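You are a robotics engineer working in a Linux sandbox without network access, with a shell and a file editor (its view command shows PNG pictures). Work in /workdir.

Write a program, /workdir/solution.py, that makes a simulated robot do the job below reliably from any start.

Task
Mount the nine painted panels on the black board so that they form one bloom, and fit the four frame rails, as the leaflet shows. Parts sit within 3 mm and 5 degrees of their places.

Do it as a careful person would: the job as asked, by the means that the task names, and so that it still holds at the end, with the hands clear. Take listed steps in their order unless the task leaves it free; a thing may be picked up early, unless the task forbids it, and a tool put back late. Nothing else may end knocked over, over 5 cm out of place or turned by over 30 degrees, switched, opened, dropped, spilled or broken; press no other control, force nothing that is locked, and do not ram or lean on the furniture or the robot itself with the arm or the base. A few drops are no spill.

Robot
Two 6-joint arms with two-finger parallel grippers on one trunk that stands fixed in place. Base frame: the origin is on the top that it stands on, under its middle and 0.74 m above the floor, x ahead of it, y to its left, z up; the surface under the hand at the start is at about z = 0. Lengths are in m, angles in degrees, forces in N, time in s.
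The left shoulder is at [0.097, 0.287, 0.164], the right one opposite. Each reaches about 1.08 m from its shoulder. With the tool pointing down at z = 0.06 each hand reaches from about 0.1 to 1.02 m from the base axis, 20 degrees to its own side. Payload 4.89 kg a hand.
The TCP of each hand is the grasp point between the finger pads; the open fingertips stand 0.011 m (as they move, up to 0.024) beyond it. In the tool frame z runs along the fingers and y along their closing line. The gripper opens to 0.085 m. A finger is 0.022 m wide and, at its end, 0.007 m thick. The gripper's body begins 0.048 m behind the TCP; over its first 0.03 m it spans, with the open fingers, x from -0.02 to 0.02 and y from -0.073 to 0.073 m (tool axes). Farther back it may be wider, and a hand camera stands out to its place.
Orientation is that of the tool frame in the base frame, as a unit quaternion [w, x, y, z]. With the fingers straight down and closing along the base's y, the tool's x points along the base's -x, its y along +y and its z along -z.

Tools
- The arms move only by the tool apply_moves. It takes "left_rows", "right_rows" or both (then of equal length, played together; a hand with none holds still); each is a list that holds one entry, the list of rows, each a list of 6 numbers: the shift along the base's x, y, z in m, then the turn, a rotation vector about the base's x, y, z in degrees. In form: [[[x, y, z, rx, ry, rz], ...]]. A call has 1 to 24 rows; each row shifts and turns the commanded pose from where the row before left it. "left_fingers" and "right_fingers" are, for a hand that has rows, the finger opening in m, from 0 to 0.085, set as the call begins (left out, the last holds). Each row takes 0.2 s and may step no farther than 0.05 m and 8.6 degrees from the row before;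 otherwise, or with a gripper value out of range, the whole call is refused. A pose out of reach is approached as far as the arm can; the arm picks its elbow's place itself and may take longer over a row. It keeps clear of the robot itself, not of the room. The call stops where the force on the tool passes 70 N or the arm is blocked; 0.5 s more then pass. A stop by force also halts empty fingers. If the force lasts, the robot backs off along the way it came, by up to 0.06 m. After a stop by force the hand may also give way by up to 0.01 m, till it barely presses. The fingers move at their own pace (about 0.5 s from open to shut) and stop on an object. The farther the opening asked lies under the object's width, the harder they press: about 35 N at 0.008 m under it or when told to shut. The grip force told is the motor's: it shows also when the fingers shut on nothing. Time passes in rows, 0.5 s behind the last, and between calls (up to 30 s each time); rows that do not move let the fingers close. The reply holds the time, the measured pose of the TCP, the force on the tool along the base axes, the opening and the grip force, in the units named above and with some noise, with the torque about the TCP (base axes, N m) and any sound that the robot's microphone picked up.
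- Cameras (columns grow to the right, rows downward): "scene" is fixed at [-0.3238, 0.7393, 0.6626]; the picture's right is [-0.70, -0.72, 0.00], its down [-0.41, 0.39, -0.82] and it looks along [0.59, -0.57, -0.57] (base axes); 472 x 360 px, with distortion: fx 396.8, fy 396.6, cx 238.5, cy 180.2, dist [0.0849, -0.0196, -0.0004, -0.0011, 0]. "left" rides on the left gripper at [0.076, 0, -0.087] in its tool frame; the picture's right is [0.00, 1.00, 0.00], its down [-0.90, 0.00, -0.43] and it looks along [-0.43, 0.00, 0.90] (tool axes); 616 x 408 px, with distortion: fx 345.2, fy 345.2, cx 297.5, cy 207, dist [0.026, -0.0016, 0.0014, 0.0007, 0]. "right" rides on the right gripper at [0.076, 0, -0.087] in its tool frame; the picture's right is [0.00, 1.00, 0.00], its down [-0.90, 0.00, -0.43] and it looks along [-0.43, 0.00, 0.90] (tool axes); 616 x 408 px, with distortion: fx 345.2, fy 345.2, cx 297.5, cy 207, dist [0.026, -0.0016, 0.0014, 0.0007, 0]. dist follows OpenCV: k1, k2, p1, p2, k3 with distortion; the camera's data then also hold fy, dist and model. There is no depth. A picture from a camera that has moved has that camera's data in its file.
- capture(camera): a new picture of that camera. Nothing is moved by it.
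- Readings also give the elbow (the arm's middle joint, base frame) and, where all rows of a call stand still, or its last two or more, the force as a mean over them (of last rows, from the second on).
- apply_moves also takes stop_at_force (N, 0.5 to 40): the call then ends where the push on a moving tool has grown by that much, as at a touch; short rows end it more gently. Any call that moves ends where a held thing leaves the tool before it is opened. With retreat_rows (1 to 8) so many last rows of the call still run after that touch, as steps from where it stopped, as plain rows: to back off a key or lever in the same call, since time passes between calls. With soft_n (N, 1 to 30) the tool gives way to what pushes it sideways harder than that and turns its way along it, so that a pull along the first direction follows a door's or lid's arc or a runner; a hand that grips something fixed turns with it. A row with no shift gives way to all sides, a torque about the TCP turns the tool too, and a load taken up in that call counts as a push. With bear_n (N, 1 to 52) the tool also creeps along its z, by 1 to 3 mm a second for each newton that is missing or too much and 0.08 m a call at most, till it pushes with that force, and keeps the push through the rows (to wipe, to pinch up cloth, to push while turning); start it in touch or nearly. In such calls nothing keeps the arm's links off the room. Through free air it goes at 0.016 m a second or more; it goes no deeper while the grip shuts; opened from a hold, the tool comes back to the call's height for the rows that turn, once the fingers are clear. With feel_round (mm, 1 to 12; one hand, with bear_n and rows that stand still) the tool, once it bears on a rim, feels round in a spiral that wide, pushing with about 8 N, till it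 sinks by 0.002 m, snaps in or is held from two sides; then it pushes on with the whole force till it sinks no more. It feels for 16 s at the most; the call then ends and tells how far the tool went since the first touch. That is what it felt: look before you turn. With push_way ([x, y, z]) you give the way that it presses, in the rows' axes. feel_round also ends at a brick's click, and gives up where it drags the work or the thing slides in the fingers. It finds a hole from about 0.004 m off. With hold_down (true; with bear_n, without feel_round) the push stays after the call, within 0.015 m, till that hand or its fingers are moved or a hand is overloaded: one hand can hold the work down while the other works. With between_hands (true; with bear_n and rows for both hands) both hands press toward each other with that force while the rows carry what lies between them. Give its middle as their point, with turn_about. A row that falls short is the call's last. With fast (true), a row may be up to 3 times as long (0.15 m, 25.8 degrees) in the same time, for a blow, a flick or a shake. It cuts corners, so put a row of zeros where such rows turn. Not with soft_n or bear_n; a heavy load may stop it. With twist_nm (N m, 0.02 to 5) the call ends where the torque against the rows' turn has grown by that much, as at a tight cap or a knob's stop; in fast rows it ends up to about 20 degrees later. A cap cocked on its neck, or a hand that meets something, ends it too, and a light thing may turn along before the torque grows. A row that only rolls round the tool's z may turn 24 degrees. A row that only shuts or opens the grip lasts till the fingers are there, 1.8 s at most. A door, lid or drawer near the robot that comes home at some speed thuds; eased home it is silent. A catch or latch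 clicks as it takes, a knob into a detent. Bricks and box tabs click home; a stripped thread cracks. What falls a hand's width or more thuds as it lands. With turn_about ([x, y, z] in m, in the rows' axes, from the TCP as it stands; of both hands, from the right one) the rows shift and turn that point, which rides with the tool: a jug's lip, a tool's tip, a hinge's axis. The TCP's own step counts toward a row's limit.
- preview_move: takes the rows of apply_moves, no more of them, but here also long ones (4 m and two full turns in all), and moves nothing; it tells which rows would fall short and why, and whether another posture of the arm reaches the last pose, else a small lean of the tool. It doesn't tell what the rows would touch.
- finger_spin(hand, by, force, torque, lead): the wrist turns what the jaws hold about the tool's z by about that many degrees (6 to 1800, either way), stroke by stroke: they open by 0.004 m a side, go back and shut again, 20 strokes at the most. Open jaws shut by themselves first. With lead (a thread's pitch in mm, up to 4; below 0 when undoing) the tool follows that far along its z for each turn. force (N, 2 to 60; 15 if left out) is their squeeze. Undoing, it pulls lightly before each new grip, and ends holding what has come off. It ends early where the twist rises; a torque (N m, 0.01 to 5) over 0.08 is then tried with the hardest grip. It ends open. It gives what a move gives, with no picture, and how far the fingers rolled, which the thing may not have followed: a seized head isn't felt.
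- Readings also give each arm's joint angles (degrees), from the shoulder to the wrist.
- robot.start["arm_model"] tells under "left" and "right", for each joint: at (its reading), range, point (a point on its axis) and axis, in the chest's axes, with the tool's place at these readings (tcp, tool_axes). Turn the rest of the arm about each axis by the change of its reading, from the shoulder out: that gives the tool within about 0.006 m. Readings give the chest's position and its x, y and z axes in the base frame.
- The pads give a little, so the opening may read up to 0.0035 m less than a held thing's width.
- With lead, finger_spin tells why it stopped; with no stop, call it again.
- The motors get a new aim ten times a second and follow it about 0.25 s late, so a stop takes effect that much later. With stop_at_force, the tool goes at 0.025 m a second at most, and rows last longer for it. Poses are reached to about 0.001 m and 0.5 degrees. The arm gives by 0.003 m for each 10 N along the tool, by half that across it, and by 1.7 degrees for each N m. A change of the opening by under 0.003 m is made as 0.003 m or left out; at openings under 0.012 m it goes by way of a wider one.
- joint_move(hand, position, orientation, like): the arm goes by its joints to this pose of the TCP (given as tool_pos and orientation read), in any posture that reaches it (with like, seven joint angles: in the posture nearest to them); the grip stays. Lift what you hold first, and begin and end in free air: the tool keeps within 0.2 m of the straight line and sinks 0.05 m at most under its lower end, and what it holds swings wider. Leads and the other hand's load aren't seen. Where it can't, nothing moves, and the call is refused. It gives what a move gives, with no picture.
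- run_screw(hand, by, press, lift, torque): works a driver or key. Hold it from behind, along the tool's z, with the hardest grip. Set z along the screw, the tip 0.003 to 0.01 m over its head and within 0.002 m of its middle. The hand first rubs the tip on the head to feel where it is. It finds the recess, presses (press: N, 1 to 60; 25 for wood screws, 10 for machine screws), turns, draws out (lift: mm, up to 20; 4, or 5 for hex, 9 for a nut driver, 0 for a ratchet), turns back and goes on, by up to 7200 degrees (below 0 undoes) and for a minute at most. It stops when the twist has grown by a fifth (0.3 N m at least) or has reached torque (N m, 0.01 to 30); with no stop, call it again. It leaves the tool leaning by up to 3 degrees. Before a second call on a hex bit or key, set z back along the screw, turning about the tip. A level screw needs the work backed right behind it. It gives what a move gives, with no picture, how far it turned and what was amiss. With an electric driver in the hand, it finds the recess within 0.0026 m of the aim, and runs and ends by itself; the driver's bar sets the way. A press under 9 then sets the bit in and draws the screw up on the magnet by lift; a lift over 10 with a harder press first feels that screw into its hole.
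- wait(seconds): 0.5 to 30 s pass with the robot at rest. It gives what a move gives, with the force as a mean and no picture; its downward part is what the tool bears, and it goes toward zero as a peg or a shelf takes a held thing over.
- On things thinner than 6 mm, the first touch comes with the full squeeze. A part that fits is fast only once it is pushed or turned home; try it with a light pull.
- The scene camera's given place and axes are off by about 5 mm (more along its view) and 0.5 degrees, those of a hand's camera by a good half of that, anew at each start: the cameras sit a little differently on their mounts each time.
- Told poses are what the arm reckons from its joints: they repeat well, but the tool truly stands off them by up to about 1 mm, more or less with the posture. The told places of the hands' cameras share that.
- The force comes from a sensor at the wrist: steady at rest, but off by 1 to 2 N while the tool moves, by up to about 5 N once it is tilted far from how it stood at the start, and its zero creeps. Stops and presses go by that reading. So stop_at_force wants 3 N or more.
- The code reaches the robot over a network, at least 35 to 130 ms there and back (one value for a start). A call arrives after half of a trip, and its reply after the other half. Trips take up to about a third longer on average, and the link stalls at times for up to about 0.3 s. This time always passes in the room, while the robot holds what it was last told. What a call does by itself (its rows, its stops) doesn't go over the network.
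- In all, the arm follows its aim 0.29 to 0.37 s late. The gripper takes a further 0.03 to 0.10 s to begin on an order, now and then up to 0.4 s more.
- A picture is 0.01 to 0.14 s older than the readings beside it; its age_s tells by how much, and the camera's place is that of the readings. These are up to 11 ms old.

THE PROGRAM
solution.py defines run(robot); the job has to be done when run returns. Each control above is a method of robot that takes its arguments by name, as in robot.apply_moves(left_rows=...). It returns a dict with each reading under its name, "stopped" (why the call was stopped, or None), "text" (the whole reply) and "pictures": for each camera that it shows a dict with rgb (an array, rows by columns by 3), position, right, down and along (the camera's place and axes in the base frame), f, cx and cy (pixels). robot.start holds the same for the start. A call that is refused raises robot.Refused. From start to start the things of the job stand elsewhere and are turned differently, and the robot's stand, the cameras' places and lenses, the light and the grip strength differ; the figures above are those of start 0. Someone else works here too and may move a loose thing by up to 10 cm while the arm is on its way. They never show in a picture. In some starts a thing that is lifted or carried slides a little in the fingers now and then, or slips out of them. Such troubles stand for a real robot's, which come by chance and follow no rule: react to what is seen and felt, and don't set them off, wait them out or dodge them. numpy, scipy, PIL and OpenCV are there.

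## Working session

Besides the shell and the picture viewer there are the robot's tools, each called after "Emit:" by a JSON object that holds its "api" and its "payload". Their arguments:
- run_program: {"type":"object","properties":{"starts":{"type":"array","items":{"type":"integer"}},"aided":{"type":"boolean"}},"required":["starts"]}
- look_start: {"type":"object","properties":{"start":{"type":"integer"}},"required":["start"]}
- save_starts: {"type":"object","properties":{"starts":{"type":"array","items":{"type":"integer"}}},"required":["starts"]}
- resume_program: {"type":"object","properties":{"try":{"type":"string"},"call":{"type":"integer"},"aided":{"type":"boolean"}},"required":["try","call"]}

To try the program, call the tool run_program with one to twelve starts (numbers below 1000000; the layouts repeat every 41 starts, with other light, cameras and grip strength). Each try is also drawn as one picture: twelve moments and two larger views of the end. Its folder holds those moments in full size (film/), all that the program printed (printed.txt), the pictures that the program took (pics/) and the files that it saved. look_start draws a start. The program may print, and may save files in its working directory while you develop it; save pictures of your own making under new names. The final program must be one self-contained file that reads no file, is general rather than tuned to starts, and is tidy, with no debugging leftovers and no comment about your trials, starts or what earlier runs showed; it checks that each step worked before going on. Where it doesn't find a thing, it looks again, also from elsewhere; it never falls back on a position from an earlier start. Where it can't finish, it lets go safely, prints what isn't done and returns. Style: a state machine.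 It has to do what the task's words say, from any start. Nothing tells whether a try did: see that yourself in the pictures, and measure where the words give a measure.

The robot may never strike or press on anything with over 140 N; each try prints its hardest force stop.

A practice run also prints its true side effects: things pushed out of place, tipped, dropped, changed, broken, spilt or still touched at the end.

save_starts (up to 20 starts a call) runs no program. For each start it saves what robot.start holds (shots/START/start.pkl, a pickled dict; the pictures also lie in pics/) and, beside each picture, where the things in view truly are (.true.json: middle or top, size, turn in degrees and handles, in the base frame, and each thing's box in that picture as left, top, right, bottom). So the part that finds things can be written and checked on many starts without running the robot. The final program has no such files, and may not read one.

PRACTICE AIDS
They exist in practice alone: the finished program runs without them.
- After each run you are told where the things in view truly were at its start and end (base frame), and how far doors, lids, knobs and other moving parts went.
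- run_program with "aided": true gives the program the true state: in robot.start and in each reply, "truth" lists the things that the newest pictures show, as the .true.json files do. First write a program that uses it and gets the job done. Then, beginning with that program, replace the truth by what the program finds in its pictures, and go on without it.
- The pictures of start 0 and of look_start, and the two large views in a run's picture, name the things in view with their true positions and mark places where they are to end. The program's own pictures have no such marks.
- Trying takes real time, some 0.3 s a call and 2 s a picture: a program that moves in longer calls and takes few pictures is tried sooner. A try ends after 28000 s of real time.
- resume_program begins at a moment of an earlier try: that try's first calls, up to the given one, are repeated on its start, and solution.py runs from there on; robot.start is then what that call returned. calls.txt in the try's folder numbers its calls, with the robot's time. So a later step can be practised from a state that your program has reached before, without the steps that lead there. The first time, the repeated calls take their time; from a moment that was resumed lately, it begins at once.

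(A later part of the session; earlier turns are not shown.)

```bash
cd /workdir; cat src/a_geometry.py src/b_models.py
```

```text
"""Mounts nine painted panels and four frame rails on the black board of the "Framed Bloom" kit.

The hand cameras find the parts by fitting models of them, and are calibrated on the board.
A state machine then takes the parts in the leaflet's order and checks each step.
Lengths are in metres, angles in degrees, and poses are 4 x 4 matrices in the base frame.
"""
import base64
import copy
import functools
import itertools
from dataclasses import dataclass, field

import cv2
import numpy as np
from scipy.optimize import least_squares
from scipy.spatial import ConvexHull
from scipy.spatial.transform import Rotation

# ---------------------------------------------------------------- geometry

X_AXIS, Y_AXIS, UP = np.eye(3)


def pose(shift=(0, 0, 0), turn=(0, 0, 0)):
    """Pose, or stack of poses, from a shift and a rotation vector."""
    shift, turn = np.broadcast_arrays(np.asarray(shift, float), np.asarray(turn, float))
    result = np.tile(np.eye(4), shift.shape[:-1] + (1, 1))
    result[..., :3, :3] = Rotation.from_rotvec(np.radians(turn)).as_matrix()
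    result[..., :3, 3] = shift
    return result


def flat_pose(x, y, z, yaw):
    x, y, z, yaw = np.broadcast_arrays(x, y, z, yaw)
    return pose(np.stack([x, y, z], -1), yaw[..., None] * UP)


def shifted(frame, shift):
    result = frame.copy()
    result[..., :3, 3] += shift
    return result


def inverse(frame):
    return np.linalg.inv(frame)


def rotate(frame, vectors):
    return vectors @ np.swapaxes(frame[..., :3, :3], -1, -2)


def apply(frame, points):
    return rotate(frame, points) + frame[..., None, :3, 3]


def turn_between(start, end):
    """Rotation vector, about the base axes, that turns one pose into another."""
    return Rotation.from_matrix(rotate(start, end[..., :3, :3])).as_rotvec(degrees=True)


def gap_between(start, end):
    return norm(end[..., :3, 3] - start[..., :3, 3]), norm(turn_between(start, end))


def yaw_of(frame):
    return np.degrees(np.arctan2(frame[1, 0], frame[0, 0]))


def tilt_of(frame):
    return np.degrees(np.arccos(np.clip(frame[2, 2], -1, 1)))


def norm(vectors):
    return np.linalg.norm(vectors, axis=-1)


def unit(vectors):
    return vectors / np.maximum(norm(vectors), 1e-12)[..., None]


def dot(a, b):
    return (a * b).sum(-1)


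def grid(*axes):
    return np.stack(np.meshgrid(*axes, indexing="ij"), -1).reshape(-1, len(axes)).astype(float)


def spread(low, high, step):
    """Middles of equal cells, about one step wide, between two bounds."""
    count = max(1, round((high - low) / step))
    return low + (np.arange(count) + 0.5) * (high - low) / count


def circle(radius, z, count):
    angle = np.arange(count) * 2 * np.pi / count
    return np.c_[radius * np.cos(angle), radius * np.sin(angle), np.full(count, z)]


def segment_distances(first, second):
    """Distances between all segments (..., n, 2, 3) and all segments (..., m, 2, 3)."""
    u = (first[..., 1, :] - first[..., 0, :])[..., :, None, :]
    v = (second[..., 1, :] - second[..., 0, :])[..., None, :, :]
    w = first[..., :, None, 0, :] - second[..., None, :, 0, :]
    uu, vv, uv, uw, vw = dot(u, u) + 1e-12, dot(v, v) + 1e-12, dot(u, v), dot(u, w), dot(v, w)
    s = np.clip((uv * vw - uw * vv) / (uu * vv - uv * uv + 1e-14), 0, 1)
    t = np.clip((uv * s + vw) / vv, 0, 1)
    s = np.clip((uv * t - uw) / uu, 0, 1)
    return norm(w + s[..., None] * u - t[..., None] * v)


@dataclass
class Solid:
    """Convex body: its corners, and its faces as outward normals with offsets."""
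    corners: np.ndarray
    normals: np.ndarray
    offsets: np.ndarray

    @staticmethod
    def around(points):
        points = np.asarray(points, float)
        planes = ConvexHull(points).equations
        planes = planes[np.unique(planes.round(5) + 0.0, axis=0, return_index=True)[1]]
        return Solid(points, planes[:, :3], planes[:, 3])

    @staticmethod
    def box(xs, ys, zs):
        return Solid.around(grid(xs, ys, zs))

    def at(self, frame):
        normals = rotate(frame, self.normals)
        return Solid(apply(frame, self.corners), normals, self.offsets - normals @ frame[:3, 3])

    def grown(self, margin):
        return Solid(self.corners, self.normals, self.offsets - margin)

    def distance(self, points):
        """Signed distance; beside edges and corners it errs on the near side."""
        return (points @ self.normals.T + self.offsets).max(-1)

    def hides(self, points, eye, margin=-0.0002):
        """Which points have this body, grown by the margin, between them and the eye."""
        outside = points @ self.normals.T + self.offsets - margin
        rate = (eye - points) @ self.normals.T
        crossing = -outside / np.where(np.abs(rate) < 1e-12, 1e-12, rate)
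        enter = np.where(rate <= -1e-12, crossing, 0).max(-1)
        leave = np.where(rate > -1e-12, crossing, 1).min(-1)
        return np.maximum(enter, 0) < np.minimum(leave, 1)

    def edges(self):
        on_face = np.abs(self.corners @ self.normals.T + self.offsets) < 1e-6
        pairs = itertools.combinations(range(len(self.corners)), 2)
        return [self.corners[[a, b]] for a, b in pairs if (on_face[a] & on_face[b]).sum() >= 2]


# ---------------------------------------------------------------- models of the things

# Board frame: x runs from the near row to the far row of the leaflet's top view, y to its left.
BOARD_HALF = np.array([0.107, 0.114])
BOARD_TOP, BLOCK_TOP, PIN_TOP = 0.009, 0.019, 0.031
PINS = BOARD_HALF - 0.009
ROWS = ((0.0555, 0.043), (-0.005, 0.054), (-0.0605, 0.033))         # middle, depth
COLUMNS = ((0.065, 0.038), (0.005, 0.058), (-0.06, 0.048))          # middle, width
PANEL_HEIGHT, PANEL_WALL = 0.018, 0.0075
RAIL_WIDTH, RAIL_HEIGHT, RAIL_LAP, HOLE_RADIUS = 0.018, 0.022, 0.0185, 0.0035
CLOCK_RADIUS, CLOCK_HEIGHTS = 0.085, (0.03, 0.038)
LEAFLET_HALF, LEAFLET_HEIGHT, LEAFLET_RIDGE = np.array([0.0965, 0.21]), 0.265, 0.043

TABLE_RGB = np.array([140.0, 160.0, 128.0])
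BOARD_RGB, BLOCK_RGB, RAIL_RGB = (50, 48, 48), (188, 158, 108), (150, 117, 74)
PAPER_RGB, CLOCK_RGB = (178, 176, 168), (38, 58, 88)
SHADE = 0.62                            # how bright a face is that stands upright
PAINT_BLURS = np.array([0.0007, 0.0012, 0.0019, 0.003])

# The bloom as the leaflet shows it from above, without the gaps: a WebP picture, one pixel a millimetre.
BLOOM = """
@BLOOM@
"""


@dataclass(eq=False)
class Model:
    """What a thing looks like: solids, points on its edges, and coloured points on its faces."""
    name: str
    solids: list
    edge_points: np.ndarray
    edge_ways: np.ndarray
    edge_normals: np.ndarray            # the two faces that meet at each edge point
    skin_points: np.ndarray
    skin_normals: np.ndarray
    skin_colours: np.ndarray            # one set for each of PAINT_BLURS
    half: np.ndarray
    crease_weight: float = 0.6          # of edges between two faces in view, against outline edges
    patterned: bool = False
    mottle: float = 1.0                 # how far its colours may stray, in clear differences
    turn_range: float = 360.0
    turn_step: float = 12.0
    tipped: list = field(default_factory=list)      # models of the same part on its sides and on its face
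    upright: "Model" = None                         # for one of those: the part's usual model,
    turn: np.ndarray = field(default_factory=pose)  # and the turn away from it

    @property
    def kind(self):
        return self.upright or self

    @property
    def is_tipped(self):
        return self.upright is not None


def edge_samples(solid, step, wanted=lambda middle: True, shortest=0.008):
    """Rows of point, direction and the two face normals, along the edges of a solid."""
    rows = []
    for start, end in solid.edges():
        length = norm(end - start)
        on_edge = np.abs(solid.normals @ (start + end) / 2 + solid.offsets) < 1e-6
        if length >= shortest:
            points = start + spread(0.001, length - 0.001, step)[:, None] * unit(end - start)
            rows += [[point, unit(end - start), *solid.normals[on_edge][:2]] for point in points if wanted(point)]
    return rows


def ring_samples(middle, radius, count):
    return [[middle + point, unit(np.cross(UP, point)), UP, -UP] for point in circle(radius, 0, count)]


def build_model(name, solids, edges, patches, half, **traits):
    """Patches are (points, normal, colour); the colour is one for all, or one for each blur and point."""
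    edges = np.array(edges)
    normals = np.vstack([np.broadcast_to(normal, points.shape) for points, normal, _ in patches])
    colours = np.concatenate([np.broadcast_to(colour, (len(PAINT_BLURS),) + points.shape)
                              for points, _, colour in patches], 1)
    return Model(name, solids, edges[:, 0], edges[:, 1], edges[:, 2:], np.vstack([patch[0] for patch in patches]),
                 normals, colour_features(colours), np.array(half), **traits)


def tipped_model(model, turn, edges, patches, **traits):
    """A part's model after a turn onto another face. The edges and patches are those of all its faces."""
    turn = pose(turn=turn).round()
    patches = [(rotate(turn, points), rotate(turn, normal), np.multiply(colour, 1 if normal @ turn[2, :3] else SHADE))
               for points, normal, colour in patches if normal @ turn[2, :3] >= 0]
    return build_model(model.name, [solid.at(turn) for solid in model.solids], rotate(turn, np.array(edges)), patches,
                       np.abs(rotate(turn, model.half)), upright=model, turn=turn, **traits)


def level_guise(model, frame):
    """Of a part's models the one, with its pose, that shows the part at this pose as most nearly level."""
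    options = [(guise, frame @ model.turn @ inverse(guise.turn)) for guise in [model.kind] + model.kind.tipped]
    return min(options, key=lambda option: tilt_of(option[1]))


def panel_model(bloom, row, column):
    """A box with a pocket underneath. The paint at the rim of its face runs down its sides."""
    depth, width = ROWS[row][1], COLUMNS[column][1]
    top, left = (round(1000 * sum(size for _, size in cells)) for cells in (ROWS[:row], COLUMNS[:column]))
    paint = bloom[top:top + round(1000 * depth), left:left + round(1000 * width)]
    half = np.array([depth, width, PANEL_HEIGHT]) / 2
    box = Solid.box(*np.c_[-half, half])

    def face(normal):
        points = grid(*((n * h,) if n else spread(-h + 0.002, h - 0.002, 0.003) for n, h in zip(normal, half)))
        pixels = np.clip((1000 * (half[:2] - points[:, :2]) - 0.5)[:, ::-1], 1, np.array(paint.shape[1::-1]) - 2)
        return points, normal, [sample(cv2.GaussianBlur(paint, (0, 0), 1000 * blur), pixels) for blur in PAINT_BLURS]

    edges = edge_samples(box, 0.004)
    model = build_model(f"panel {3 * row + column + 1}", [box], edges, [face(UP)], half, patterned=True)
    inner, back = half - [PANEL_WALL, PANEL_WALL, 0], face(-UP)[0]
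    edges += edge_samples(Solid.box(*np.c_[-inner, inner]), 0.004, lambda point: point[2] < 1e-4 - half[2])
    patches = [face(normal) for normal in (UP, X_AXIS, -X_AXIS, Y_AXIS, -Y_AXIS)]
    patches.append((back[(np.abs(back) > inner + 0.001).any(1)], -UP, BLOCK_RGB))
    turns = (90 * X_AXIS, -90 * X_AXIS, 90 * Y_AXIS, -90 * Y_AXIS, 180 * X_AXIS)
    model.tipped = [tipped_model(model, turn, edges, patches, patterned=True) for turn in turns]
    return model


def rail_model(name, length, tabs_up):
    """A bar with half-lapped ends; its tabs lie at the top or at the bottom."""
    half = np.array([length, RAIL_WIDTH, RAIL_HEIGHT]) / 2
    shoulder, sides = half[0] - RAIL_LAP, (-half[1], half[1])
    tab_faces = {1: half[2] * tabs_up, -1: -half[2] * (not tabs_up)}        # heights of their tops and bottoms
    body = Solid.box((-shoulder, shoulder), sides, (-half[2], half[2]))
    tabs = Solid.box((-half[0], half[0]), sides, list(tab_faces.values()))
    edges = edge_samples(body, 0.006, lambda p: abs(p[0]) < shoulder - 1e-4)
    edges += edge_samples(body, 0.002, lambda p: abs(p[0]) > shoulder - 1e-4 and (p[2] > 0) != tabs_up)
    edges += edge_samples(tabs, 0.002, lambda p: abs(p[0]) > shoulder)
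    along, ends = spread(-shoulder, shoulder, 0.008), np.outer((-1, 1), half[0] - np.array([0.003, 0.014])).ravel()

    def holes(side):
        middles = grid((0.009 - half[0], half[0] - 0.009), (0,), (tab_faces[side],))
        return sum((ring_samples(middle, HOLE_RADIUS, 14) for middle in middles), [])

    def face(side):
        points = [grid(along, (-0.005, 0, 0.005), (side * half[2],)), grid(ends, (-0.006, 0.006), (tab_faces[side],))]
        return np.vstack(points), side * UP, RAIL_RGB

    def flank(side):
        points = [grid(along, (side * half[1],), (-0.007, 0, 0.007)),
                  grid(ends, (side * half[1],), tab_faces[-1] + np.array([0.003, 0.008]))]
        return np.vstack(points), side * Y_AXIS, RAIL_RGB

    traits = dict(turn_range=180.0, turn_step=3.0)
    model = build_model(name, [body, tabs], edges + holes(1), [face(1)], half, **traits)
    model.tipped = [tipped_model(model, 90 * side * X_AXIS, edges, [flank(side)], **traits) for side in (-1, 1)]
    model.tipped.append(tipped_model(model, 180 * X_AXIS, edges + holes(-1), [face(-1)], **traits))
    return model


def board_model():
    slab = Solid.box(*np.c_[-BOARD_HALF, BOARD_HALF], (0, BOARD_TOP))
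    blocks = []
    for (x, depth), (y, width) in itertools.product(ROWS, COLUMNS):
        half = np.array([depth, width]) / 2 - PANEL_WALL
        levels = ((half, BOARD_TOP), (half, BLOCK_TOP - 0.0035), (half - 0.0025, BLOCK_TOP))
        blocks.append(Solid.around(np.vstack([grid(*np.c_[-h, h], (z,)) for h, z in levels]) + [x, y, 0]))
    pins = [Solid.around(np.vstack([circle(0.003, z, 8) for z in (BOARD_TOP, PIN_TOP)]) + [x, y, 0])
            for x, y in grid(*np.c_[-PINS, PINS])]
    cleats = [Solid.box((s * 0.1075, s * 0.1235), (y - 0.015, y + 0.015), (0, 0.007))
              for s in (-1, 1) for y in (-0.0685, 0.0685)]
    cleats += [Solid.box((-0.015, 0.015), (s * 0.1145, s * 0.1305), (0, 0.007)) for s in (-1, 1)]
    edges = edge_samples(slab, 0.008, shortest=0.1) + sum((edge_samples(block, 0.005) for block in blocks), [])
    points = grid(*(spread(-h, h, 0.012) for h in BOARD_HALF), (BLOCK_TOP - 0.0005,))
    to_block = np.min([block.distance(points) for block in blocks], 0)
    patches = [(points[to_block < 0] + 0.0005 * UP, UP, BLOCK_RGB),
               (points[to_block > 0.008] * [1, 1, 0] + BOARD_TOP * UP, UP, BOARD_RGB)]
    return build_model("board", [slab] + blocks + pins + cleats, edges, patches, np.r_[BOARD_HALF, BOARD_TOP],
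                       crease_weight=0.0, patterned=True, turn_step=5.0)


def clock_model():
    """The raised clock face of the neighbouring kit, which may overhang a rail."""
    low, high = CLOCK_HEIGHTS
    disc = Solid.around(np.vstack([circle(CLOCK_RADIUS + 0.001, z, 24) for z in (low, high)]))
    puck = Solid.around(np.vstack([circle(0.042, z, 12) for z in (0, low)]))
    patches = [(np.vstack([circle(0.078, high, 24), circle(0.064, high, 24)]), UP, CLOCK_RGB),
               (circle(0.015, high, 8), UP, (112, 122, 122))]
    return build_model("clock face", [disc, puck], ring_samples(high * UP, CLOCK_RADIUS, 60), patches,
                       (CLOCK_RADIUS, CLOCK_RADIUS, high), mottle=2.2, turn_range=1.0)


def leaflet_model():
    """A card that leans back from its front edge, which lies towards -x."""
    depth, width = LEAFLET_HALF
    tent = Solid.around(np.vstack([grid((-depth, depth), (-width, width), (0,)),
                                   grid((LEAFLET_RIDGE, depth), (-width, width), (LEAFLET_HEIGHT,))]))
    slope = unit(np.array([LEAFLET_RIDGE + depth, 0, LEAFLET_HEIGHT]))
    facing = np.cross(slope, [0, 1, 0])
    on_face = lambda ups, ys: np.array([[-depth, y, 0] + up * slope for up, y in grid(ups, ys)])
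    along, ups = spread(-width, width, 0.015), spread(0, 0.12, 0.015)
    edges = [[point, (0, 1, 0), facing, -UP] for point in on_face((0,), along)]
    edges += [[point, slope, facing, -facing] for point in on_face(ups, (-width, width))]
    patches = [(on_face((0.008,), along), facing, PAPER_RGB),
               (on_face(ups, (-width + 0.007, width - 0.007)), facing, PAPER_RGB),
               (grid((-depth - 0.012,), along, (0,)), UP, TABLE_RGB),
               (grid((-depth - 0.005, -depth + 0.01), (-width - 0.015, width + 0.015), (0,)), UP, TABLE_RGB)]
    return build_model("leaflet", [tent], edges, patches, (depth, width, LEAFLET_HEIGHT), turn_step=3.0)


def kit_models():
    """The nine panels by row and column, and the two kinds of rail."""
    picture = cv2.imdecode(np.frombuffer(base64.b64decode(BLOOM), np.uint8), cv2.IMREAD_COLOR)
    bloom = picture[..., ::-1].astype(np.float32)
    panels = {cell: panel_model(bloom, *cell) for cell in itertools.product(range(3), repeat=2)}
    return panels, rail_model("short rail", 2 * BOARD_HALF[0], False), rail_model("long rail", 2 * BOARD_HALF[1], True)
```

```bash
cd /workdir; cat src/g_grasps.py
```

```text
# ---------------------------------------------------------------- choosing grasps

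HOVER = 0.075                           # how far over a grasp the hand stops to look
# On the way down to a part: the play at each finger, the hand's gap to things and to the leaflet, and the cost.
FINGER_PLAYS = ((0.011, 0.0018, LEAFLET_BERTH, 0), (0.007, 0.0018, LEAFLET_BERTH, 0.6),
                (0.004, 0.0018, LEAFLET_BERTH, 1), (0.002, 0.0003, 0.003, 12))
RELEASE_PLAY = 0.002
EARLY_RELEASES = (0.0, 0.003, 0.0055)   # above the seat, where neighbours leave the fingers no room
TILTS = range(-50, 51, 10)
HANDOVER_HEIGHT = 0.07


@dataclass(eq=False)
class Grasp:
    tool: np.ndarray                    # in the part's frame
    width: float
    cost: float
    roll: np.ndarray = field(default_factory=pose)      # how the part is moved from level when it is set down


@dataclass(eq=False)
class Pick:
    opening: float                      # of the fingers on the way down
    way_out: np.ndarray                 # level shift that takes the part from under an overhang
    cost: float


@dataclass(eq=False)
class Transfer:
    """One move of one part: to its seat, to a spot on the table, or to the other hand."""
    arm: Arm
    part: Thing
    grasp: Grasp
    pick: Pick
    goal: np.ndarray                    # in the board frame if there is a seat
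    seat: Seat = None
    release: float = 0.0
    then: "Transfer" = None             # the other hand's move

    def is_held(self):
        return -0.0055 < self.arm.opening - self.grasp.width < 0.003


@functools.lru_cache(maxsize=None)
def grasps_of(model):
    """Grasps from above, tilted about the closing line. They cost more if the camera sees neither end."""
    if model.patterned:
        sides, overlaps, offsets = (0, 90, 180, 270), (0.0145, 0.011), (0, 0.007, -0.007)
    else:
        sides, overlaps, offsets = (0, 180), (0.0145, 0.0095), 0.011 * np.arange(-7, 8)
    grasps = []
    for side, overlap, offset, tilt in itertools.product(sides, overlaps, offsets, TILTS):
        length, width = 2 * model.half[:2][::1 if side % 180 == 0 else -1]
        tool = pose(turn=(0, tilt, 0)) @ POINTING_DOWN
        grip = np.array([offset, 0, model.half[2] - overlap / 3])
        to_tip = (2 * overlap / 3 - 0.011 * abs(tool[0, 2])) / -tool[2, 2]
        tool = shifted(tool, grip + (to_tip - tip_reach(width)) * tool[:3, 2])
        ends = apply(inverse(tool @ CAMERA_MOUNT), grid((-length / 2, length / 2), (0,), model.half[2:]))
        unseen = np.abs(ends[:, 1] / ends[:, 2]).min() > 0.44
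        cost = abs(tilt) / 10 + (overlaps[0] - overlap) / 0.006 + 7 * abs(offset) / length + 4 * unseen
        grasps.append(Grasp(pose(turn=side * UP) @ tool, width, cost))
    return grasps


def righting_grasps(model):
    """Grasps with which a tipped part can be set down a quarter turn nearer to upright."""
    grasps = []
    for axis in (X_AXIS, -X_AXIS, Y_AXIS, -Y_AXIS)[:4 if model.patterned else 2]:
        quarter = pose(turn=90 * axis)
        guise, frame = level_guise(model, quarter)
        if guise.turn[2, 2] > model.turn[2, 2] + 0.5:
            roll = shifted(quarter, (guise.half[2] - model.half[2]) * UP)
            grasps += [Grasp(inverse(quarter) @ frame @ each.tool, each.width, each.cost, roll)
                       for each in grasps_of(guise)]
    return grasps


def in_order(costs):
    """The indices of the finite costs, cheapest first."""
    return np.argsort(costs)[:np.isfinite(costs).sum()]


def way_back(tool):
    """The way back along the fingers, for each metre that it rises."""
    return tool[:3, 2] / tool[2, 2]


def tightness(gaps):
    """A cost for small gaps between the capsules, which stand a little proud of the robot."""
    return np.where(gaps > -0.004, np.maximum(0, 0.012 - gaps) / 0.004, np.inf)


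class Planner:
    """Decides which arm takes a part, how, and by way of which spot on the table if one grasp won't do."""

    def __init__(self, hands, scene):
        self.hands, self.scene = hands, scene
        self.refused = []               # (arm, tool pose) that the robot has turned down
        self.cut_off = []               # (arm, tool pose) with no clear way to it at present
        self.tried = []                 # (arm, tool pose) planned before: a second try is better made otherwise

    def strain(self, arm, tools):
        """A cost for coming down on each pose: near the arm's limits or the other arm; infinite out of reach."""
        hovers, other = shifted(tools, HOVER * UP), self.hands.other(arm)
        joints = arm.solve(tools)[0]
        room = np.minimum(arm.room(tools), arm.room(hovers))
        costs = np.maximum(0, 45 - joints[:, 2]) / 15 + np.maximum(0, np.abs(joints[:, 5]) - 140) / 20
        costs += np.where(tools[:, 2, 2] < -0.6, tightness(room), np.inf)
        for penalty, entries in ((np.inf, self.refused + self.cut_off), (2, self.tried)):
            for shunned in (tool for its_arm, tool in entries if its_arm is arm):
                near = np.flatnonzero(norm(tools[:, :3, 3] - shunned[:3, 3]) < 0.02)
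                if len(near):
                    costs[near[gap_between(tools[near], shunned)[1] < 7]] += penalty
        good = np.isfinite(costs)
        if good.any():
            costs[good] += np.min([0.5 * index + tightness(arm.gap_to(hovers[good], other.links(park)) / 3)
                                   for index, park in enumerate(self.hands.parks(other))], 0)
        return costs

    def fits(self, arm, tool, way, openings, obstacles, margin):
        """Whether the hand can come down this way to a pose and work its fingers there."""
        tools = shifted(np.tile(tool, (7, 1, 1)), np.outer((0, 0.004, 0.009, 0.016, 0.028, 0.045, HOVER), way))
        return all(arm.clearance(tools, obstacles, opening).min() > margin for opening in openings)

    def pick(self, arm, part, grasp):
        """How a part can be taken with this grasp where it lies, or None."""
        tool, solids = part.frame @ grasp.tool, self.scene.surroundings(part)
        for play, margin, berth, cost in FINGER_PLAYS:
            opening = min(grasp.width + 2 * play, MAX_OPENING)
            obstacles = solids + self.scene.round_leaflet(berth)
            if self.fits(arm, tool, way_back(tool), (opening, grasp.width), obstacles, margin):
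                way_out = self.way_out(arm, part, grasp, obstacles, margin)
                return None if way_out is None else Pick(opening, way_out, cost + norm(way_out) / 0.02)
        return None

    def way_out(self, arm, part, grasp, obstacles, margin):
        """The shortest level shift after which the part can be lifted, or None."""
        tool, overhangs = part.frame @ grasp.tool, self.scene.clock.solids()[:1] + self.scene.bases
        column = np.vstack([part.points() + rise * UP for rise in np.arange(0.005, HOVER, 0.007)])
        load = apply(inverse(grasp.tool), part.model.edge_points)
        for length in (0, 0.006, 0.012, 0.018, 0.025, 0.035, 0.05, 0.07, 0.1):
            for shift in circle(length, 0, 24 if length else 1):
                if any(solid.distance(column + shift).min() < 0.003 for solid in overhangs):
                    continue
                if not self.fits(arm, shifted(tool, shift), UP, (grasp.width,), obstacles, margin):
                    continue
                start, end = shifted(tool, 0.002 * UP), shifted(tool, shift + 0.002 * UP)
                tools = np.concatenate([line(start, end, 0.004), line(end, shifted(end, 0.03 * UP), 0.005)])
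                if not length or (arm.clearance(tools, obstacles, grasp.width, load).min() > 0.0015
                                  and np.isfinite(tightness(arm.room(tools))).all()):
                    return shift
        return None

    def release_at(self, arm, part, grasp, frame):
        """How far above its seat the part has to be let go, or None if the hand has no room there."""
        obstacles = self.scene.obstacles(part)
        for release in EARLY_RELEASES:
            tool = shifted(frame @ grasp.tool, release * UP)
            if self.fits(arm, tool, UP, (grasp.width + 2 * RELEASE_PLAY, grasp.width), obstacles, 0.0003):
                return release
        return None

    def ranked(self, arm, grasps, frames):
        """Costs of the grasps at all of the part's poses; infinite where the arm can't reach."""
        costs = np.array([grasp.cost for grasp in grasps])
        for frame in frames:
            costs = costs + self.strain(arm, frame @ np.array([grasp.tool for grasp in grasps]))
        return costs

    def direct(self, part, seat):
        """The cheapest transfer of a part to a seat in one grasp, with its cost."""
        options = []
        for arm, place in itertools.product(self.hands.arms, seat.places):
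            if arm.board is not None:
                frame = self.scene.board.frame @ place
                effort = sum(norm(f[:2, 3] - arm.shoulder[:2]) for f in (frame, part.frame))
                effort += gap_between(part.frame, frame)[1] / 300
                costs = self.ranked(arm, grasps_of(part.model), (part.frame, frame)) + effort
                options += [(cost, arm, place, grasp) for cost, grasp in zip(costs, grasps_of(part.model))]
        best = None, np.inf
        for cost, arm, place, grasp in sorted(options, key=lambda option: option[0]):
            if cost >= best[1]:
                break
            release = self.release_at(arm, part, grasp, self.scene.board.frame @ place)
            pick = None if release is None else self.pick(arm, part, grasp)
            if pick is not None:
                cost += release / 0.011 + pick.cost
                if cost < best[1]:
                    best = Transfer(arm, part, grasp, pick, place, seat, release), cost
        return best

    def spots(self, part, near):
        """Poses on the table, round the board, with room for a part and the fingers; nearest first."""
        middle = self.scene.board.frame[:3, 3]
        places = grid(np.arange(0.14, 0.52, 0.03), middle[1] + np.arange(-0.36, 0.48, 0.03), (part.model.half[2],))
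        places = places[np.argsort(norm(places - near))]
        yaws = np.arange(0, 360 if part.model.is_tipped else part.model.turn_range, 30.0)
        outline = part.model.edge_points[::3]
        solids = [solid for solid in self.scene.obstacles(part) if solid is not TABLE]
        for place in places:
            frames = flat_pose(*place, yaws)
            points = apply(frames, np.vstack([outline, outline + 0.025 * UP]))
            gaps = np.min([solid.distance(points).min(1) for solid in solids], 0)
            yield from frames[gaps > 0.03]

    def spot_for(self, arm, part, grasp):
        """A free spot, near the hand, on which it can set down the part that it holds; or None."""
        frames = np.array(list(itertools.islice(self.spots(part, arm.pose[:3, 3]), 600))).reshape(-1, 4, 4)
        if len(frames):
            shift, turn = gap_between(arm.pose, frames @ grasp.tool)
            costs = self.strain(arm, frames @ grasp.tool) + shift / 0.1 + turn / 60
            for index in in_order(costs)[:30]:
                if self.release_at(arm, part, grasp, frames[index]) == 0:
                    return frames[index]
        return None

    def press_for(self, model, frame):
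        """The arm, and the tool pose at which its shut fingertips touch the top of a part; or None."""
        tools = pose(turn=np.outer(np.repeat(range(0, 360, 45), 5), UP)) @ np.tile(
            pose(turn=np.outer(range(0, 41, 10), (0, 1, 0))), (8, 1, 1)) @ POINTING_DOWN
        leans = np.sqrt(np.maximum(0, 1 - tools[:, 2, 2] ** 2))
        tips = frame[:3, 3] + (model.half[2] + 0.011 * leans)[:, None] * UP
        tools = shifted(tools, tips - tip_reach(0) * tools[:, :3, 2])
        costs = np.array([self.strain(arm, tools) + 6 * leans + gap_between(arm.pose, tools)[1] / 90
                          + norm(tips - arm.pose[:3, 3]) / 0.2 + (np.inf if arm.board is None else 0)
                          for arm in self.hands.arms])
        side, index = np.unravel_index(costs.argmin(), costs.shape)
        return (self.hands.arms[side], tools[index]) if np.isfinite(costs.min()) else None

    def picks(self, part, grasps):
        """By arm and grasp, the cheapest ways of taking a part where it lies, and their costs."""
        picks, costs = {}, {}
        for arm in self.hands.arms:
            ranked = self.ranked(arm, grasps, [part.frame])
            options = ((index, self.pick(arm, part, grasps[index])) for index in in_order(ranked))
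            for index, pick in itertools.islice((option for option in options if option[1] is not None), 24):
                picks[arm, grasps[index]], costs[arm, grasps[index]] = pick, ranked[index] + pick.cost
        return picks, costs

    def cheapest(self, frame, costs):
        """Of the (arm, grasp) keys, the cheapest with which a part is set down at this spot, and its cost."""
        best = None, np.inf
        for arm in self.hands.arms:
            keys = [key for key in costs if key[0] is arm]
            if keys:
                tools = frame @ np.array([grasp.roll @ grasp.tool for _, grasp in keys])
                totals = [costs[key] for key in keys] + self.strain(arm, tools)
                if totals.min() < best[1]:
                    best = keys[totals.argmin()], totals.min()
        return best

    def to_table(self, part, grasps, onward=None, aside=False):
        """A transfer to a free spot, from which one of the onward grasps can take the part; with the cost of both."""
        (picks, costs), best = self.picks(part, grasps), (None, np.inf)
        near = part.frame[:3, 3] if aside else (part.frame[:3, 3] + self.scene.board.frame[:3, 3]) / 2
        for count, spot in enumerate(self.spots(part, near) if picks else ()):
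            if best[0] is not None and count > 150:
                break
            if aside and norm(spot[:3, 3] - near) < 0.06:
                continue
            key, cost = self.cheapest(spot, costs)
            cost += norm(spot[:3, 3] - near) / 0.15 + (0 if onward is None else self.cheapest(spot, onward)[1])
            if cost < best[1] and self.release_at(key[0], part, key[1], spot @ key[1].roll) == 0:
                best = Transfer(key[0], part, key[1], picks[key], spot @ key[1].roll), cost
        return best

    def relay(self, part, seat, aside=False):
        """A transfer to a spot from which the part can be righted or go to its seat, with the cost of both moves."""
        grasps, onward = grasps_of(part.model), {}
        if part.model.is_tipped:
            takes = [Grasp(each.tool, each.width, each.cost) for each in righting_grasps(part.model)]
            onward = {(arm, take): take.cost for arm in self.hands.arms for take in takes if take.tool[2, 2] < -0.6}
            return self.to_table(part, grasps, onward or None, aside)
        for arm, place in itertools.product(self.hands.arms, seat.places):
            if arm.board is not None:
                frame = self.scene.board.frame @ place
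                costs = self.ranked(arm, grasps, [frame])
                usable = (i for i in in_order(costs) if self.release_at(arm, part, grasps[i], frame) is not None)
                for index in itertools.islice(usable, 12):
                    onward[arm, grasps[index]] = min(costs[index], onward.get((arm, grasps[index]), np.inf))
        return self.to_table(part, grasps, onward, aside)

    def righting(self, part):
        """A transfer that turns a tipped part a quarter turn, with its cost; None leaves the cost infinite."""
        grasps = righting_grasps(part.model)
        transfer, _ = self.to_table(part, grasps) if part.model.patterned else self.handover(part, grasps)
        return transfer, np.inf if transfer is None else 0

    def handover(self, part, grasps):
        """A transfer that holds a rail out, half rolled, for the other hand to take it from the side; with its cost."""
        (picks, costs), best = self.picks(part, grasps_of(part.model)), (None, np.inf)
        roll, obstacles = grasps[0].roll, self.scene.obstacles(part)
        grasps = [grasp for grasp in grasps if grasp.roll is roll and abs(grasp.tool[0, 2]) < 0.01]
        for spot in itertools.islice(self.spots(part, np.array([0.35, 0, 0])), 200 if picks else 0):
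            frame = spot @ pose(HANDOVER_HEIGHT * UP, turn_between(np.eye(4), roll) / 2)
            key, cost = self.cheapest(frame, costs)
            if cost < best[1]:
                giver, held = key[0], frame @ key[1].tool
                taker, tools = self.hands.other(giver), frame @ np.array([grasp.tool for grasp in grasps])
                totals = cost + self.ranked(taker, grasps, (frame, spot @ roll))
                totals += tightness(taker.room(tools, giver.links(held), 0.04) - 0.008)
                totals += tightness(taker.clearance(tools, obstacles, 0.04) - 0.008)
                totals += tightness(giver.clearance(held[None], obstacles, 0.04) - 0.008)
                if totals.min() < best[1]:
                    then = Transfer(taker, part, grasps[totals.argmin()], None, spot @ roll)
                    best = Transfer(giver, part, key[1], picks[key], frame, then=then), totals.min()
        return best

    def stops(self, transfer):
        """The tool poses at which the part is taken and set down, and those at which the hand hovers before."""
        goal = transfer.goal if transfer.seat is None else self.scene.board.frame @ transfer.goal
        tools = np.array([transfer.part.frame, goal]) @ transfer.grasp.tool
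        return tools, shifted(tools, HOVER * np.array([way_back(tools[0]), UP]))

    def plan(self, part, seat):
        """The best next transfer to which there is a clear way, or None."""
        self.cut_off = []
        for _ in range(12):
            transfer = self.best_transfer(part, seat)
            if transfer is None:
                break
            tools, hovers = self.stops(transfer)
            if self.hands.has_way(transfer.arm, hovers, transfer.pick.opening):
                self.tried.append((transfer.arm, tools[0]))
                return transfer
            gets_to_part = self.hands.has_way(transfer.arm, hovers[:1], transfer.pick.opening)
            self.cut_off.append((transfer.arm, tools[int(gets_to_part)]))
        return None

    def best_transfer(self, part, seat):
        """The next transfer that brings a part towards its seat, be it of a neighbour that is in the way."""
        transfer, cost = self.righting(part) if part.model.is_tipped else self.direct(part, seat)
        if cost > 7:
            relay, relay_cost = self.relay(part, seat)
            if relay_cost + 4 < cost:
                transfer = relay
        if transfer is not None:
            return transfer
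        gap = lambda other: min(solid.distance(other.points()).min() for solid in part.solids())
        seat_gap = lambda other: norm(other.points() - (self.scene.board.frame @ seat.places[0])[:3, 3]).min() - 0.04
        neighbours = [other for other in self.scene.loose() if other is not part and not other.missing]
        for other in sorted(neighbours, key=lambda other: min(gap(other), seat_gap(other))):
            if min(gap(other), seat_gap(other)) < 0.04:
                its_seat = next(each for each in self.scene.seats if each.model is other.model.kind and not each.part)
                transfer, _ = self.relay(other, its_seat, aside=True)
                if transfer is not None:
                    return transfer
        return None
```

```bash
cd /workdir; cat src/h_job.py
```

```text
# ---------------------------------------------------------------- the state machine

SQUEEZE = 0.011                         # the fingers are told to shut this far under a part's width
TRIES_PER_SEAT, MISSES_PER_GRASP, PRESSES_PER_TRY, MOST_SETBACKS = 12, 3, 2, 40
SEATED_BESIDE, SEATED_ABOVE = 0.0025, 0.0022


def seat_error(model, frame, seat_frames):
    """How far a part's corners are, at the most, beside and above those of its seat."""
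    corners = grid(*np.c_[-model.half, model.half])
    errors = [apply(frame, corners) - apply(seat_frame, corners) for seat_frame in seat_frames]
    error = min(errors, key=lambda error: norm(error).max())
    return norm(error[:, :2]).max(), error[:, 2].max()


class Job:
    """Each state is a method that does one step, checks it, and returns the next state."""

    def __init__(self, robot):
        arms = [Arm(name, robot.start) for name in ("left", "right")]
        self.robot = robot
        self.scene = Scene(arms)
        self.hands = Hands(robot, arms, self.scene)
        self.planner = Planner(self.hands, self.scene)
        self.seat = self.part = self.transfer = None
        self.first_grip = self.grip = None      # the held part's pose in the tool frame: as taken, and now
        self.aim = None                         # the tool pose that has the held part at its goal
        self.watcher = None                     # the arm that stands over the seat, if any
        self.surveyed = False
        self.checked = []                       # the seats seen filled since a part was last touched
        self.misses = self.presses = self.setbacks = 0

    def run(self):
        state = self.rise
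        while state is not None:
            try:
                state = state()
            except (Setback, self.robot.Refused) as trouble:
                print(f"{state.__name__}: {trouble}")
                self.setbacks += 1
                given_up = state == self.finish or self.setbacks > MOST_SETBACKS + 3
                state = None if given_up else self.let_go if state in (self.lift, self.recover) else self.recover
        undone = [seat.name for seat in self.scene.seats if seat.part is None]
        print("Not done: " + ", ".join(undone) if undone else "All panels and rails are seated.")

    # Finding things

    def rise(self):
        for arm in self.hands.arms:
            self.hands.move_straight(arm, at_height(arm.pose, max(arm.pose[2, 3], TALLEST + 0.05)), MAX_OPENING)
        return self.find_board

    def find_board(self):
        """Looks along the table for the board, and for the leaflet that stands behind it."""
        scene = self.scene
        for x, y in ((0.3, 0.2), (0.3, -0.05), (0.3, 0.45), (0.3, 0.7), (0.3, -0.3)) * 2:
            if scene.board.missing:
                self.observe(np.array([x, y, 0]), 0.45)
        if scene.board.missing:
            print("The board is nowhere to be seen.")
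            return self.finish
        for side in (0, 0.12, -0.12) * 4:
            if scene.leaflet.missing:
                self.observe(scene.board.frame[:3, 3] + [0.18, side, 0], 0.47)
        if scene.leaflet.missing:
            print("The leaflet is nowhere to be seen, so the hands can't come down safely.")
            return self.finish
        return self.calibrate

    def calibrate(self):
        for arm in self.hands.arms[::-1]:
            if arm.board is None and self.setbacks < 4:
                for view in self.hands.calibrate(arm):
                    self.scene.observe(view)
        return self.survey

    def survey(self):
        """Looks past the rails for the clock face, and round the board till all parts are found."""
        middle, self.surveyed = self.scene.board.frame[:3, 3], True
        for aside in (-0.37, -0.44, -0.37, -0.44):
            if self.scene.clock.missing:
                self.observe(middle + (0, aside, 0), 0.36)
        for offset in ((0, -0.3), (0, 0.3), (-0.2, 0.12), (0.17, 0.28), (-0.17, 0.38), (-0.16, -0.2), (0.13, -0.25)):
            if (offset[1] > 0) in [part.model.patterned for part in self.scene.loose() if part.missing]:
                self.observe(middle + (*offset, 0), 0.36)
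        return self.choose

    def observe(self, target, distance):
        view = self.hands.look_at(target, distance)
        if view is not None:
            self.scene.observe(view)

    def seek(self):
        """Looks for a missing part: round where it was, then all round the board."""
        part, middle = self.part, self.scene.board.frame[:3, 3]
        places = middle + grid((0, -0.19, 0.17), (-0.38, -0.24, -0.08, 0.08, 0.26, 0.42), (0,))
        if part.frame is None:
            places = places[np.argsort(places[:, 1] * (-1 if part.model.patterned else 1), kind="stable")]
        else:
            last = part.frame[:3, 3] * [1, 1, 0]
            places = np.vstack([last, last, last + circle(0.08, 0, 4), places[np.argsort(norm(places - last))]])
        for place in places:
            self.observe(place, 0.25 + part.model.half[0])
            if not part.missing:
                return self.choose
        self.seat.tries += 3
        part.tumbled = True
        raise Setback(f"{part.model.name} is nowhere to be seen")

    # Taking a part

    def seat_frames(self, seat):
        return [self.scene.board.frame @ place for place in seat.places]

    def choose(self):
        """Takes the next empty seat in the leaflet's order, and a part for it; one that has tumbled goes first."""
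        empty = [seat for seat in self.scene.seats if seat.part is None]
        if not empty:
            return self.inspect
        pairs = [(seat, part) for seat in empty for part in self.scene.loose() if part.model.kind is seat.model]
        unseen = [(seat, part) for seat, part in pairs if part.frame is None and seat.tries == 0]
        due = [(seat, part) for seat, part in pairs if seat.step == empty[0].step and seat.tries < TRIES_PER_SEAT]
        if not due or self.setbacks > MOST_SETBACKS:
            return self.finish

        def urgency(pair):
            seat, part = pair
            distance = 9 if part.frame is None else norm(part.frame[:3, 3] - self.seat_frames(seat)[0][:3, 3])
            return seat.tries // 3, not part.tumbled, seat.rank, distance

        self.seat, self.part = unseen[0] if unseen else min(due, key=urgency)   # what is unseen may lie in the way
        if self.part.missing:
            return self.seek
        self.seat.tries += 1
        beside, _ = seat_error(self.part.model, self.part.frame, self.seat_frames(self.seat))
        is_on_seat = beside < 0.004 and not self.part.model.is_tipped
        return self.verify if is_on_seat and self.presses < PRESSES_PER_TRY else self.plan

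    def plan(self):
        self.transfer = self.planner.plan(self.part, self.seat)
        if self.transfer is None:
            self.part.missing = True
            self.seat.tries += 2
            raise Setback(f"no way to take {self.part.model.name} to its seat")
        return self.approach

    def approach(self):
        """Brings the hand over the part and looks whether it is still there."""
        hands, transfer = self.hands, self.transfer
        arm, part, opening = transfer.arm, transfer.part, transfer.pick.opening
        if arm.board is not None:
            self.scene.set_board(arm.board)
        planned, model = part.frame, part.model
        tools, hovers = self.planner.stops(transfer)
        hands.make_way(arm, hovers, opening)
        start, legs = arm.pose, []
        for tool, hover in zip(tools, hovers):
            legs += hands.route(arm, start, hover, hands.other(arm).pose, opening) or [hover[None]]
            if not hands.in_reach(arm, legs + [tool[None]]):
                self.planner.refused.append((arm, tool))
                return self.plan
            start = hover
        hands.travel(arm, hovers[0], opening)
        view = hands.look(arm)
        self.scene.observe(view)
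        if not part.missing:
            self.scene.confirm(view, part)
        if part.missing or part.model is not model:
            return self.choose
        shift, turn = gap_between(planned, part.frame)
        pick = self.planner.pick(arm, part, transfer.grasp)
        if shift > 0.02 or turn > 12 or pick is None or pick.cost > transfer.pick.cost + 6:
            return self.choose
        transfer.pick = pick
        return self.grasp

    def grasp(self):
        hands, transfer = self.hands, self.transfer
        arm, part = transfer.arm, transfer.part
        tool = part.frame @ transfer.grasp.tool
        above, near = shifted(tool, 0.045 * way_back(tool)), shifted(tool, 0.026 * way_back(tool))
        hands.follow(arm, [line(arm.pose, above), line(above, near)], transfer.pick.opening)
        if hands.feel_towards(arm, tool, 7, 0.006):
            raise Setback(f"the fingers met something on the way down to {part.model.name}")
        hands.set_fingers(arm, transfer.grasp.width - SQUEEZE)
        if not self.transfer.is_held():
            raise Setback(f"the fingers did not close on {part.model.name}")
        self.scene.held, self.misses, self.presses, self.checked, hands.viewed = part, 0, 0, [], []
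        self.first_grip = self.grip = inverse(arm.pose) @ part.frame
        return self.lift

    def check_hold(self):
        if not self.transfer.is_held():
            raise Setback(f"{self.transfer.part.model.name} has left the fingers")

    def load(self):
        return apply(self.grip, self.transfer.part.model.edge_points)

    def raised(self, tool):
        """The tool pose straight above this one at which the held part is carried; a long one may droop."""
        height = CLOCK_HEIGHTS[1] + 0.008 + 0.17 * self.transfer.part.model.half[0]
        return shifted(tool, (height - apply(tool, self.load())[:, 2].min()) * UP)

    def lift(self):
        arm, way_out = self.transfer.arm, self.transfer.pick.way_out
        if norm(way_out) > 0:
            self.hands.move_straight(arm, shifted(arm.pose, 0.0025 * UP))
            if self.hands.feel_towards(arm, shifted(arm.pose, way_out), 8):
                raise Setback("the part met something on its way out")
        self.hands.move_straight(arm, self.raised(arm.pose))
        self.check_hold()
        return self.carry

    # Setting it in

    def goal_frame(self):
        transfer = self.transfer
        return transfer.goal if transfer.seat is None else self.scene.board.frame @ transfer.goal

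    def held_grasp(self):
        return Grasp(inverse(self.grip), self.transfer.grasp.width, 0)

    def carry(self):
        self.aim = self.goal_frame() @ inverse(self.grip)
        is_passed = self.transfer.then is not None
        self.hands.travel(self.transfer.arm, self.aim if is_passed else self.raised(self.aim), load=self.load())
        self.check_hold()
        return self.hand_over if is_passed else self.insert if self.transfer.part.model.is_tipped else self.align

    def hand_over(self):
        """The other hand takes the rail from the side, and the first lets go and withdraws."""
        hands, giver, then = self.hands, self.transfer.arm, self.transfer.then
        frame = giver.pose @ self.grip
        tool = frame @ then.grasp.tool
        if not hands.go(then.arm, shifted(tool, 0.05 * way_back(tool)), then.grasp.width + 0.026):
            raise Setback(f"no clear way for the {then.arm.name} arm")
        if hands.feel_towards(then.arm, tool, 7, 0.006):
            raise Setback(f"the fingers met something on the way to {then.part.model.name}")
        hands.set_fingers(then.arm, then.grasp.width - SQUEEZE)
        if not then.is_held():
            hands.move_straight(then.arm, shifted(tool, 0.05 * way_back(tool)), MAX_OPENING)
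            raise Setback(f"the fingers did not close on {then.part.model.name}")
        hands.set_fingers(giver, self.transfer.grasp.width + 0.02)
        self.transfer, self.grip = then, inverse(then.arm.pose) @ frame
        hands.move_straight(giver, shifted(giver.pose, HOVER * way_back(giver.pose)))
        hands.park(giver)
        return self.carry

    def measure_grip(self):
        """Looks where the part now sits in the fingers, and returns the picture."""
        part = self.transfer.part
        view = self.hands.look(self.transfer.arm)
        self.check_hold()
        grip, score = find_in_hand(view, part.model, self.first_grip, self.grip)
        if score < 0.35:
            raise Setback(f"what the hand holds doesn't look like {part.model.name}")
        self.grip, part.frame = grip, view.tool @ grip
        return view

    def align(self):
        """Measures the part in the hand, and the board, and brings the part just over its goal."""
        hands, transfer = self.hands, self.transfer
        arm, seat, before = transfer.arm, transfer.seat, self.grip
        view = self.measure_grip()
        slide, swing = gap_between(before, self.grip)
        has_moved = slide > 0.004 or swing > 5
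        if seat is not None:
            self.scene.place_board(view)
        release = self.planner.release_at(arm, transfer.part, self.held_grasp(), self.goal_frame())
        self.aim = self.goal_frame() @ inverse(self.grip)
        if has_moved:
            self.misses += 1
            hands.move_straight(arm, self.raised(arm.pose))
        if seat is not None and seat.step == LONG_RAILS:
            self.aim = shifted(self.aim, rotate(self.scene.board.frame, 0.0005 * seat.outward))
        if np.isinf(self.planner.strain(arm, self.aim[None])[0]) and gap_between(self.first_grip, self.grip)[1] > 2:
            raise Setback(f"{transfer.part.model.name} has swung too far in the fingers")
        hands.move_straight(arm, self.raised(self.aim))
        if has_moved and self.misses <= MISSES_PER_GRASP:
            return self.align
        transfer.release = EARLY_RELEASES[-1] if release is None else release
        hands.move_straight(arm, shifted(self.aim, (0.015 if transfer.part.model.patterned else 0.027) * UP))
        return self.insert

    def insert(self):
        """Lowers the part by feel. A rail that catches with one end swings in the fingers, and twists the hand."""
        arm, release = self.transfer.arm, self.transfer.release
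        torque = arm.torque
        self.hands.feel_towards(arm, shifted(self.aim, (release or -0.0015) * UP), 10, 0.003)
        self.check_hold()
        if self.transfer.seat is None:
            return self.release
        is_twisted = norm(arm.torque - torque) > 0.11 and not self.transfer.part.model.patterned
        return self.work_in if self.stands_high() or is_twisted else self.check_entry

    def stands_high(self):
        return self.transfer.arm.pose[2, 3] - self.aim[2, 3] > self.transfer.release + 0.002

    def work_in(self):
        """Feels round with a part that has caught. The ends of a rail may go in one after the other."""
        arm = self.transfer.arm
        for count in range(3):
            if count > 0:
                self.hands.play(arm, rows_along(arm.pose, line(arm.pose, at_height(self.aim, arm.pose[2, 3]))))
            self.hands.feel_round(arm)
            self.check_hold()
            if not self.stands_high() and (count > 0 or self.transfer.part.model.patterned):
                break
        return self.check_entry

    def check_entry(self):
        """Looks whether the part is far enough in to be let go."""
        arm, part, seat = self.transfer.arm, self.transfer.part, self.transfer.seat
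        self.measure_grip()
        beside, above = seat_error(part.model, part.frame, [self.goal_frame()])
        if beside < 0.004 and above < seat.entry - 0.0018:
            return self.release
        self.misses += 1
        if self.misses > MISSES_PER_GRASP:
            raise Setback(f"{part.model.name} won't go in")
        self.hands.move_straight(arm, self.raised(arm.pose))
        return self.align

    def release(self):
        """Lets the part go; a short rail is first pushed outward against its pins, to leave the long ones room."""
        hands, transfer = self.hands, self.transfer
        arm, part = transfer.arm, transfer.part
        if transfer.seat is not None and transfer.seat.step == SHORT_RAILS:
            push = rotate(self.scene.board.frame, 0.002 * transfer.seat.outward)
            hands.play(arm, rows_along(arm.pose, shifted(arm.pose, push)[None]))
        hands.set_fingers(arm, transfer.grasp.width + 2 * RELEASE_PLAY + 0.0005)
        part.tumbled, part.detail = part.model.is_tipped or transfer.seat is not None, 0
        part.model, part.frame = level_guise(part.model, self.goal_frame())
        part.evidence, self.scene.held = {part.model: 0}, None
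        hands.move_straight(arm, shifted(arm.pose, 0.03 * UP))
        hands.move_straight(arm, shifted(arm.pose, (HOVER - 0.03) * UP), MAX_OPENING)
        if transfer.seat is None:
            return self.choose
        self.watcher = arm if part.model.patterned else None
        return self.verify

    def sits(self, view, part, seat):
        """Whether the picture shows the part in its seat. If it shows it elsewhere, that is noted."""
        if view.arm.board is not None:
            self.scene.place_board(view)
        frames = self.seat_frames(seat)
        nearest = min(frames, key=lambda frame: gap_between(frame, part.frame)[1])
        frame, score = self.scene.fit_in_seat(view, part, nearest)
        beside, above = seat_error(part.model, frame, frames)
        if score > FOUND:
            part.note(frame, view)
        return score > STILL_THERE and beside < SEATED_BESIDE and above < SEATED_ABOVE

    def verify(self):
        """Looks whether the part sits in its seat, and again from elsewhere if it seems not to."""
        part, seat = self.part, self.seat
        frame, part.missing = self.seat_frames(seat)[0], True
        lengthwise = None if part.model.patterned else frame[:3, 0]
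        for count in range(3):
            if self.watcher is None:
                view = self.hands.look_at(frame[:3, 3], 0.18 + part.model.half[0] / 2, lengthwise)
            else:
                view, self.watcher = self.hands.look(self.watcher), None
            if view is None:
                break
            if self.sits(view, part, seat):
                seat.part, part.tumbled, part.missing, self.presses = part, False, False, 0
                self.checked.append(seat)
                self.scene.observe(view)
                return self.choose
            if not part.missing and count > 0:
                break
        print(f"{part.model.name} doesn't sit in its seat")
        part.tumbled = True
        self.presses += 1
        beside, above = seat_error(part.model, part.frame, self.seat_frames(seat))
        on_seat = not part.missing and beside < 0.004 and above < seat.entry + 0.003
        return self.press if on_seat and self.presses <= PRESSES_PER_TRY else self.choose

    def press(self):
        """Works a part that stands proud of its seat down with the shut fingertips."""
        hands, seat_frame = self.hands, self.seat_frames(self.seat)[0]
        choice = self.planner.press_for(self.part.model, seat_frame)
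        if choice is None:
            return self.choose
        arm, tool = choice
        hands.travel(arm, shifted(tool, 0.05 * UP), 0.0)
        hands.move_straight(arm, shifted(tool, (self.seat.entry + 0.005) * UP))
        hands.feel_towards(arm, shifted(tool, -0.003 * UP), 5, 0.003)
        hands.feel_round(arm)
        hands.move_straight(arm, shifted(tool, HOVER * UP))
        self.checked = []
        return self.verify

    def inspect(self):
        """Looks over the finished work, and closer at what seems amiss. The short rails sit if the long ones do."""
        doubtful = [seat for seat in self.scene.seats if seat not in self.checked and seat.step != SHORT_RAILS]
        for _ in range(2):
            places = [self.seat_frames(seat)[0][:3, 3] for seat in doubtful]
            view = self.hands.look_at(np.mean(places, 0), 0.3) if places else None
            if view is None:
                return self.finish
            self.checked += [seat for seat in doubtful if self.sits(view, seat.part, seat)]
            doubtful = [seat for seat in doubtful if seat not in self.checked]
        if not doubtful:
            return self.finish
        self.seat = doubtful[0]
        self.part, self.seat.part = self.seat.part, None
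        return self.verify

    # After a setback

    def recover(self):
        """Takes a part that is still held to a free spot on the table."""
        transfer = self.transfer
        if self.scene.held is None or transfer.seat is None or not self.transfer.is_held():
            return self.let_go
        self.hands.move_straight(transfer.arm, self.raised(transfer.arm.pose))
        spot = self.planner.spot_for(transfer.arm, transfer.part, self.held_grasp())
        if spot is not None:
            transfer.goal, transfer.seat = spot, None
            return self.carry
        spot = self.planner.spot_for(transfer.arm, transfer.part, transfer.grasp)
        if spot is not None:
            self.hands.travel(transfer.arm, self.raised(spot @ transfer.grasp.tool), load=self.load())
        return self.let_go

    def let_go(self):
        """Lowers what is held till it rests, opens the fingers, and gets the hands clear."""
        hands, part = self.hands, self.scene.held
        if part is not None:
            arm = self.transfer.arm
            if self.transfer.is_held():
                fingertips = apply(arm.pose, hand_balls(arm.opening)[0])[:, 2].min()
                hands.feel_towards(arm, shifted(arm.pose, (0.006 - fingertips) * UP), 12, 0.003)
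            part.frame, part.tumbled, self.scene.held = arm.pose @ self.grip, True, None
        if self.transfer is not None:
            arm = self.transfer.arm
            self.transfer.part.missing = self.transfer.part in self.scene.loose()
            if arm.opening < self.transfer.grasp.width + 2 * RELEASE_PLAY:
                hands.set_fingers(arm, self.transfer.grasp.width + 2 * RELEASE_PLAY + 0.0005)
        for arm in hands.arms:
            if arm.pose[2, 3] < HOVER + 0.02:
                hands.move_straight(arm, at_height(arm.pose, HOVER + 0.03))
        self.transfer = self.watcher = None
        return self.choose if self.surveyed else self.find_board

    def finish(self):
        for arm in self.hands.arms:
            if arm.pose[2, 3] < 0.2:
                self.hands.park(arm)
        return None


def run(robot):
    Job(robot).run()
```

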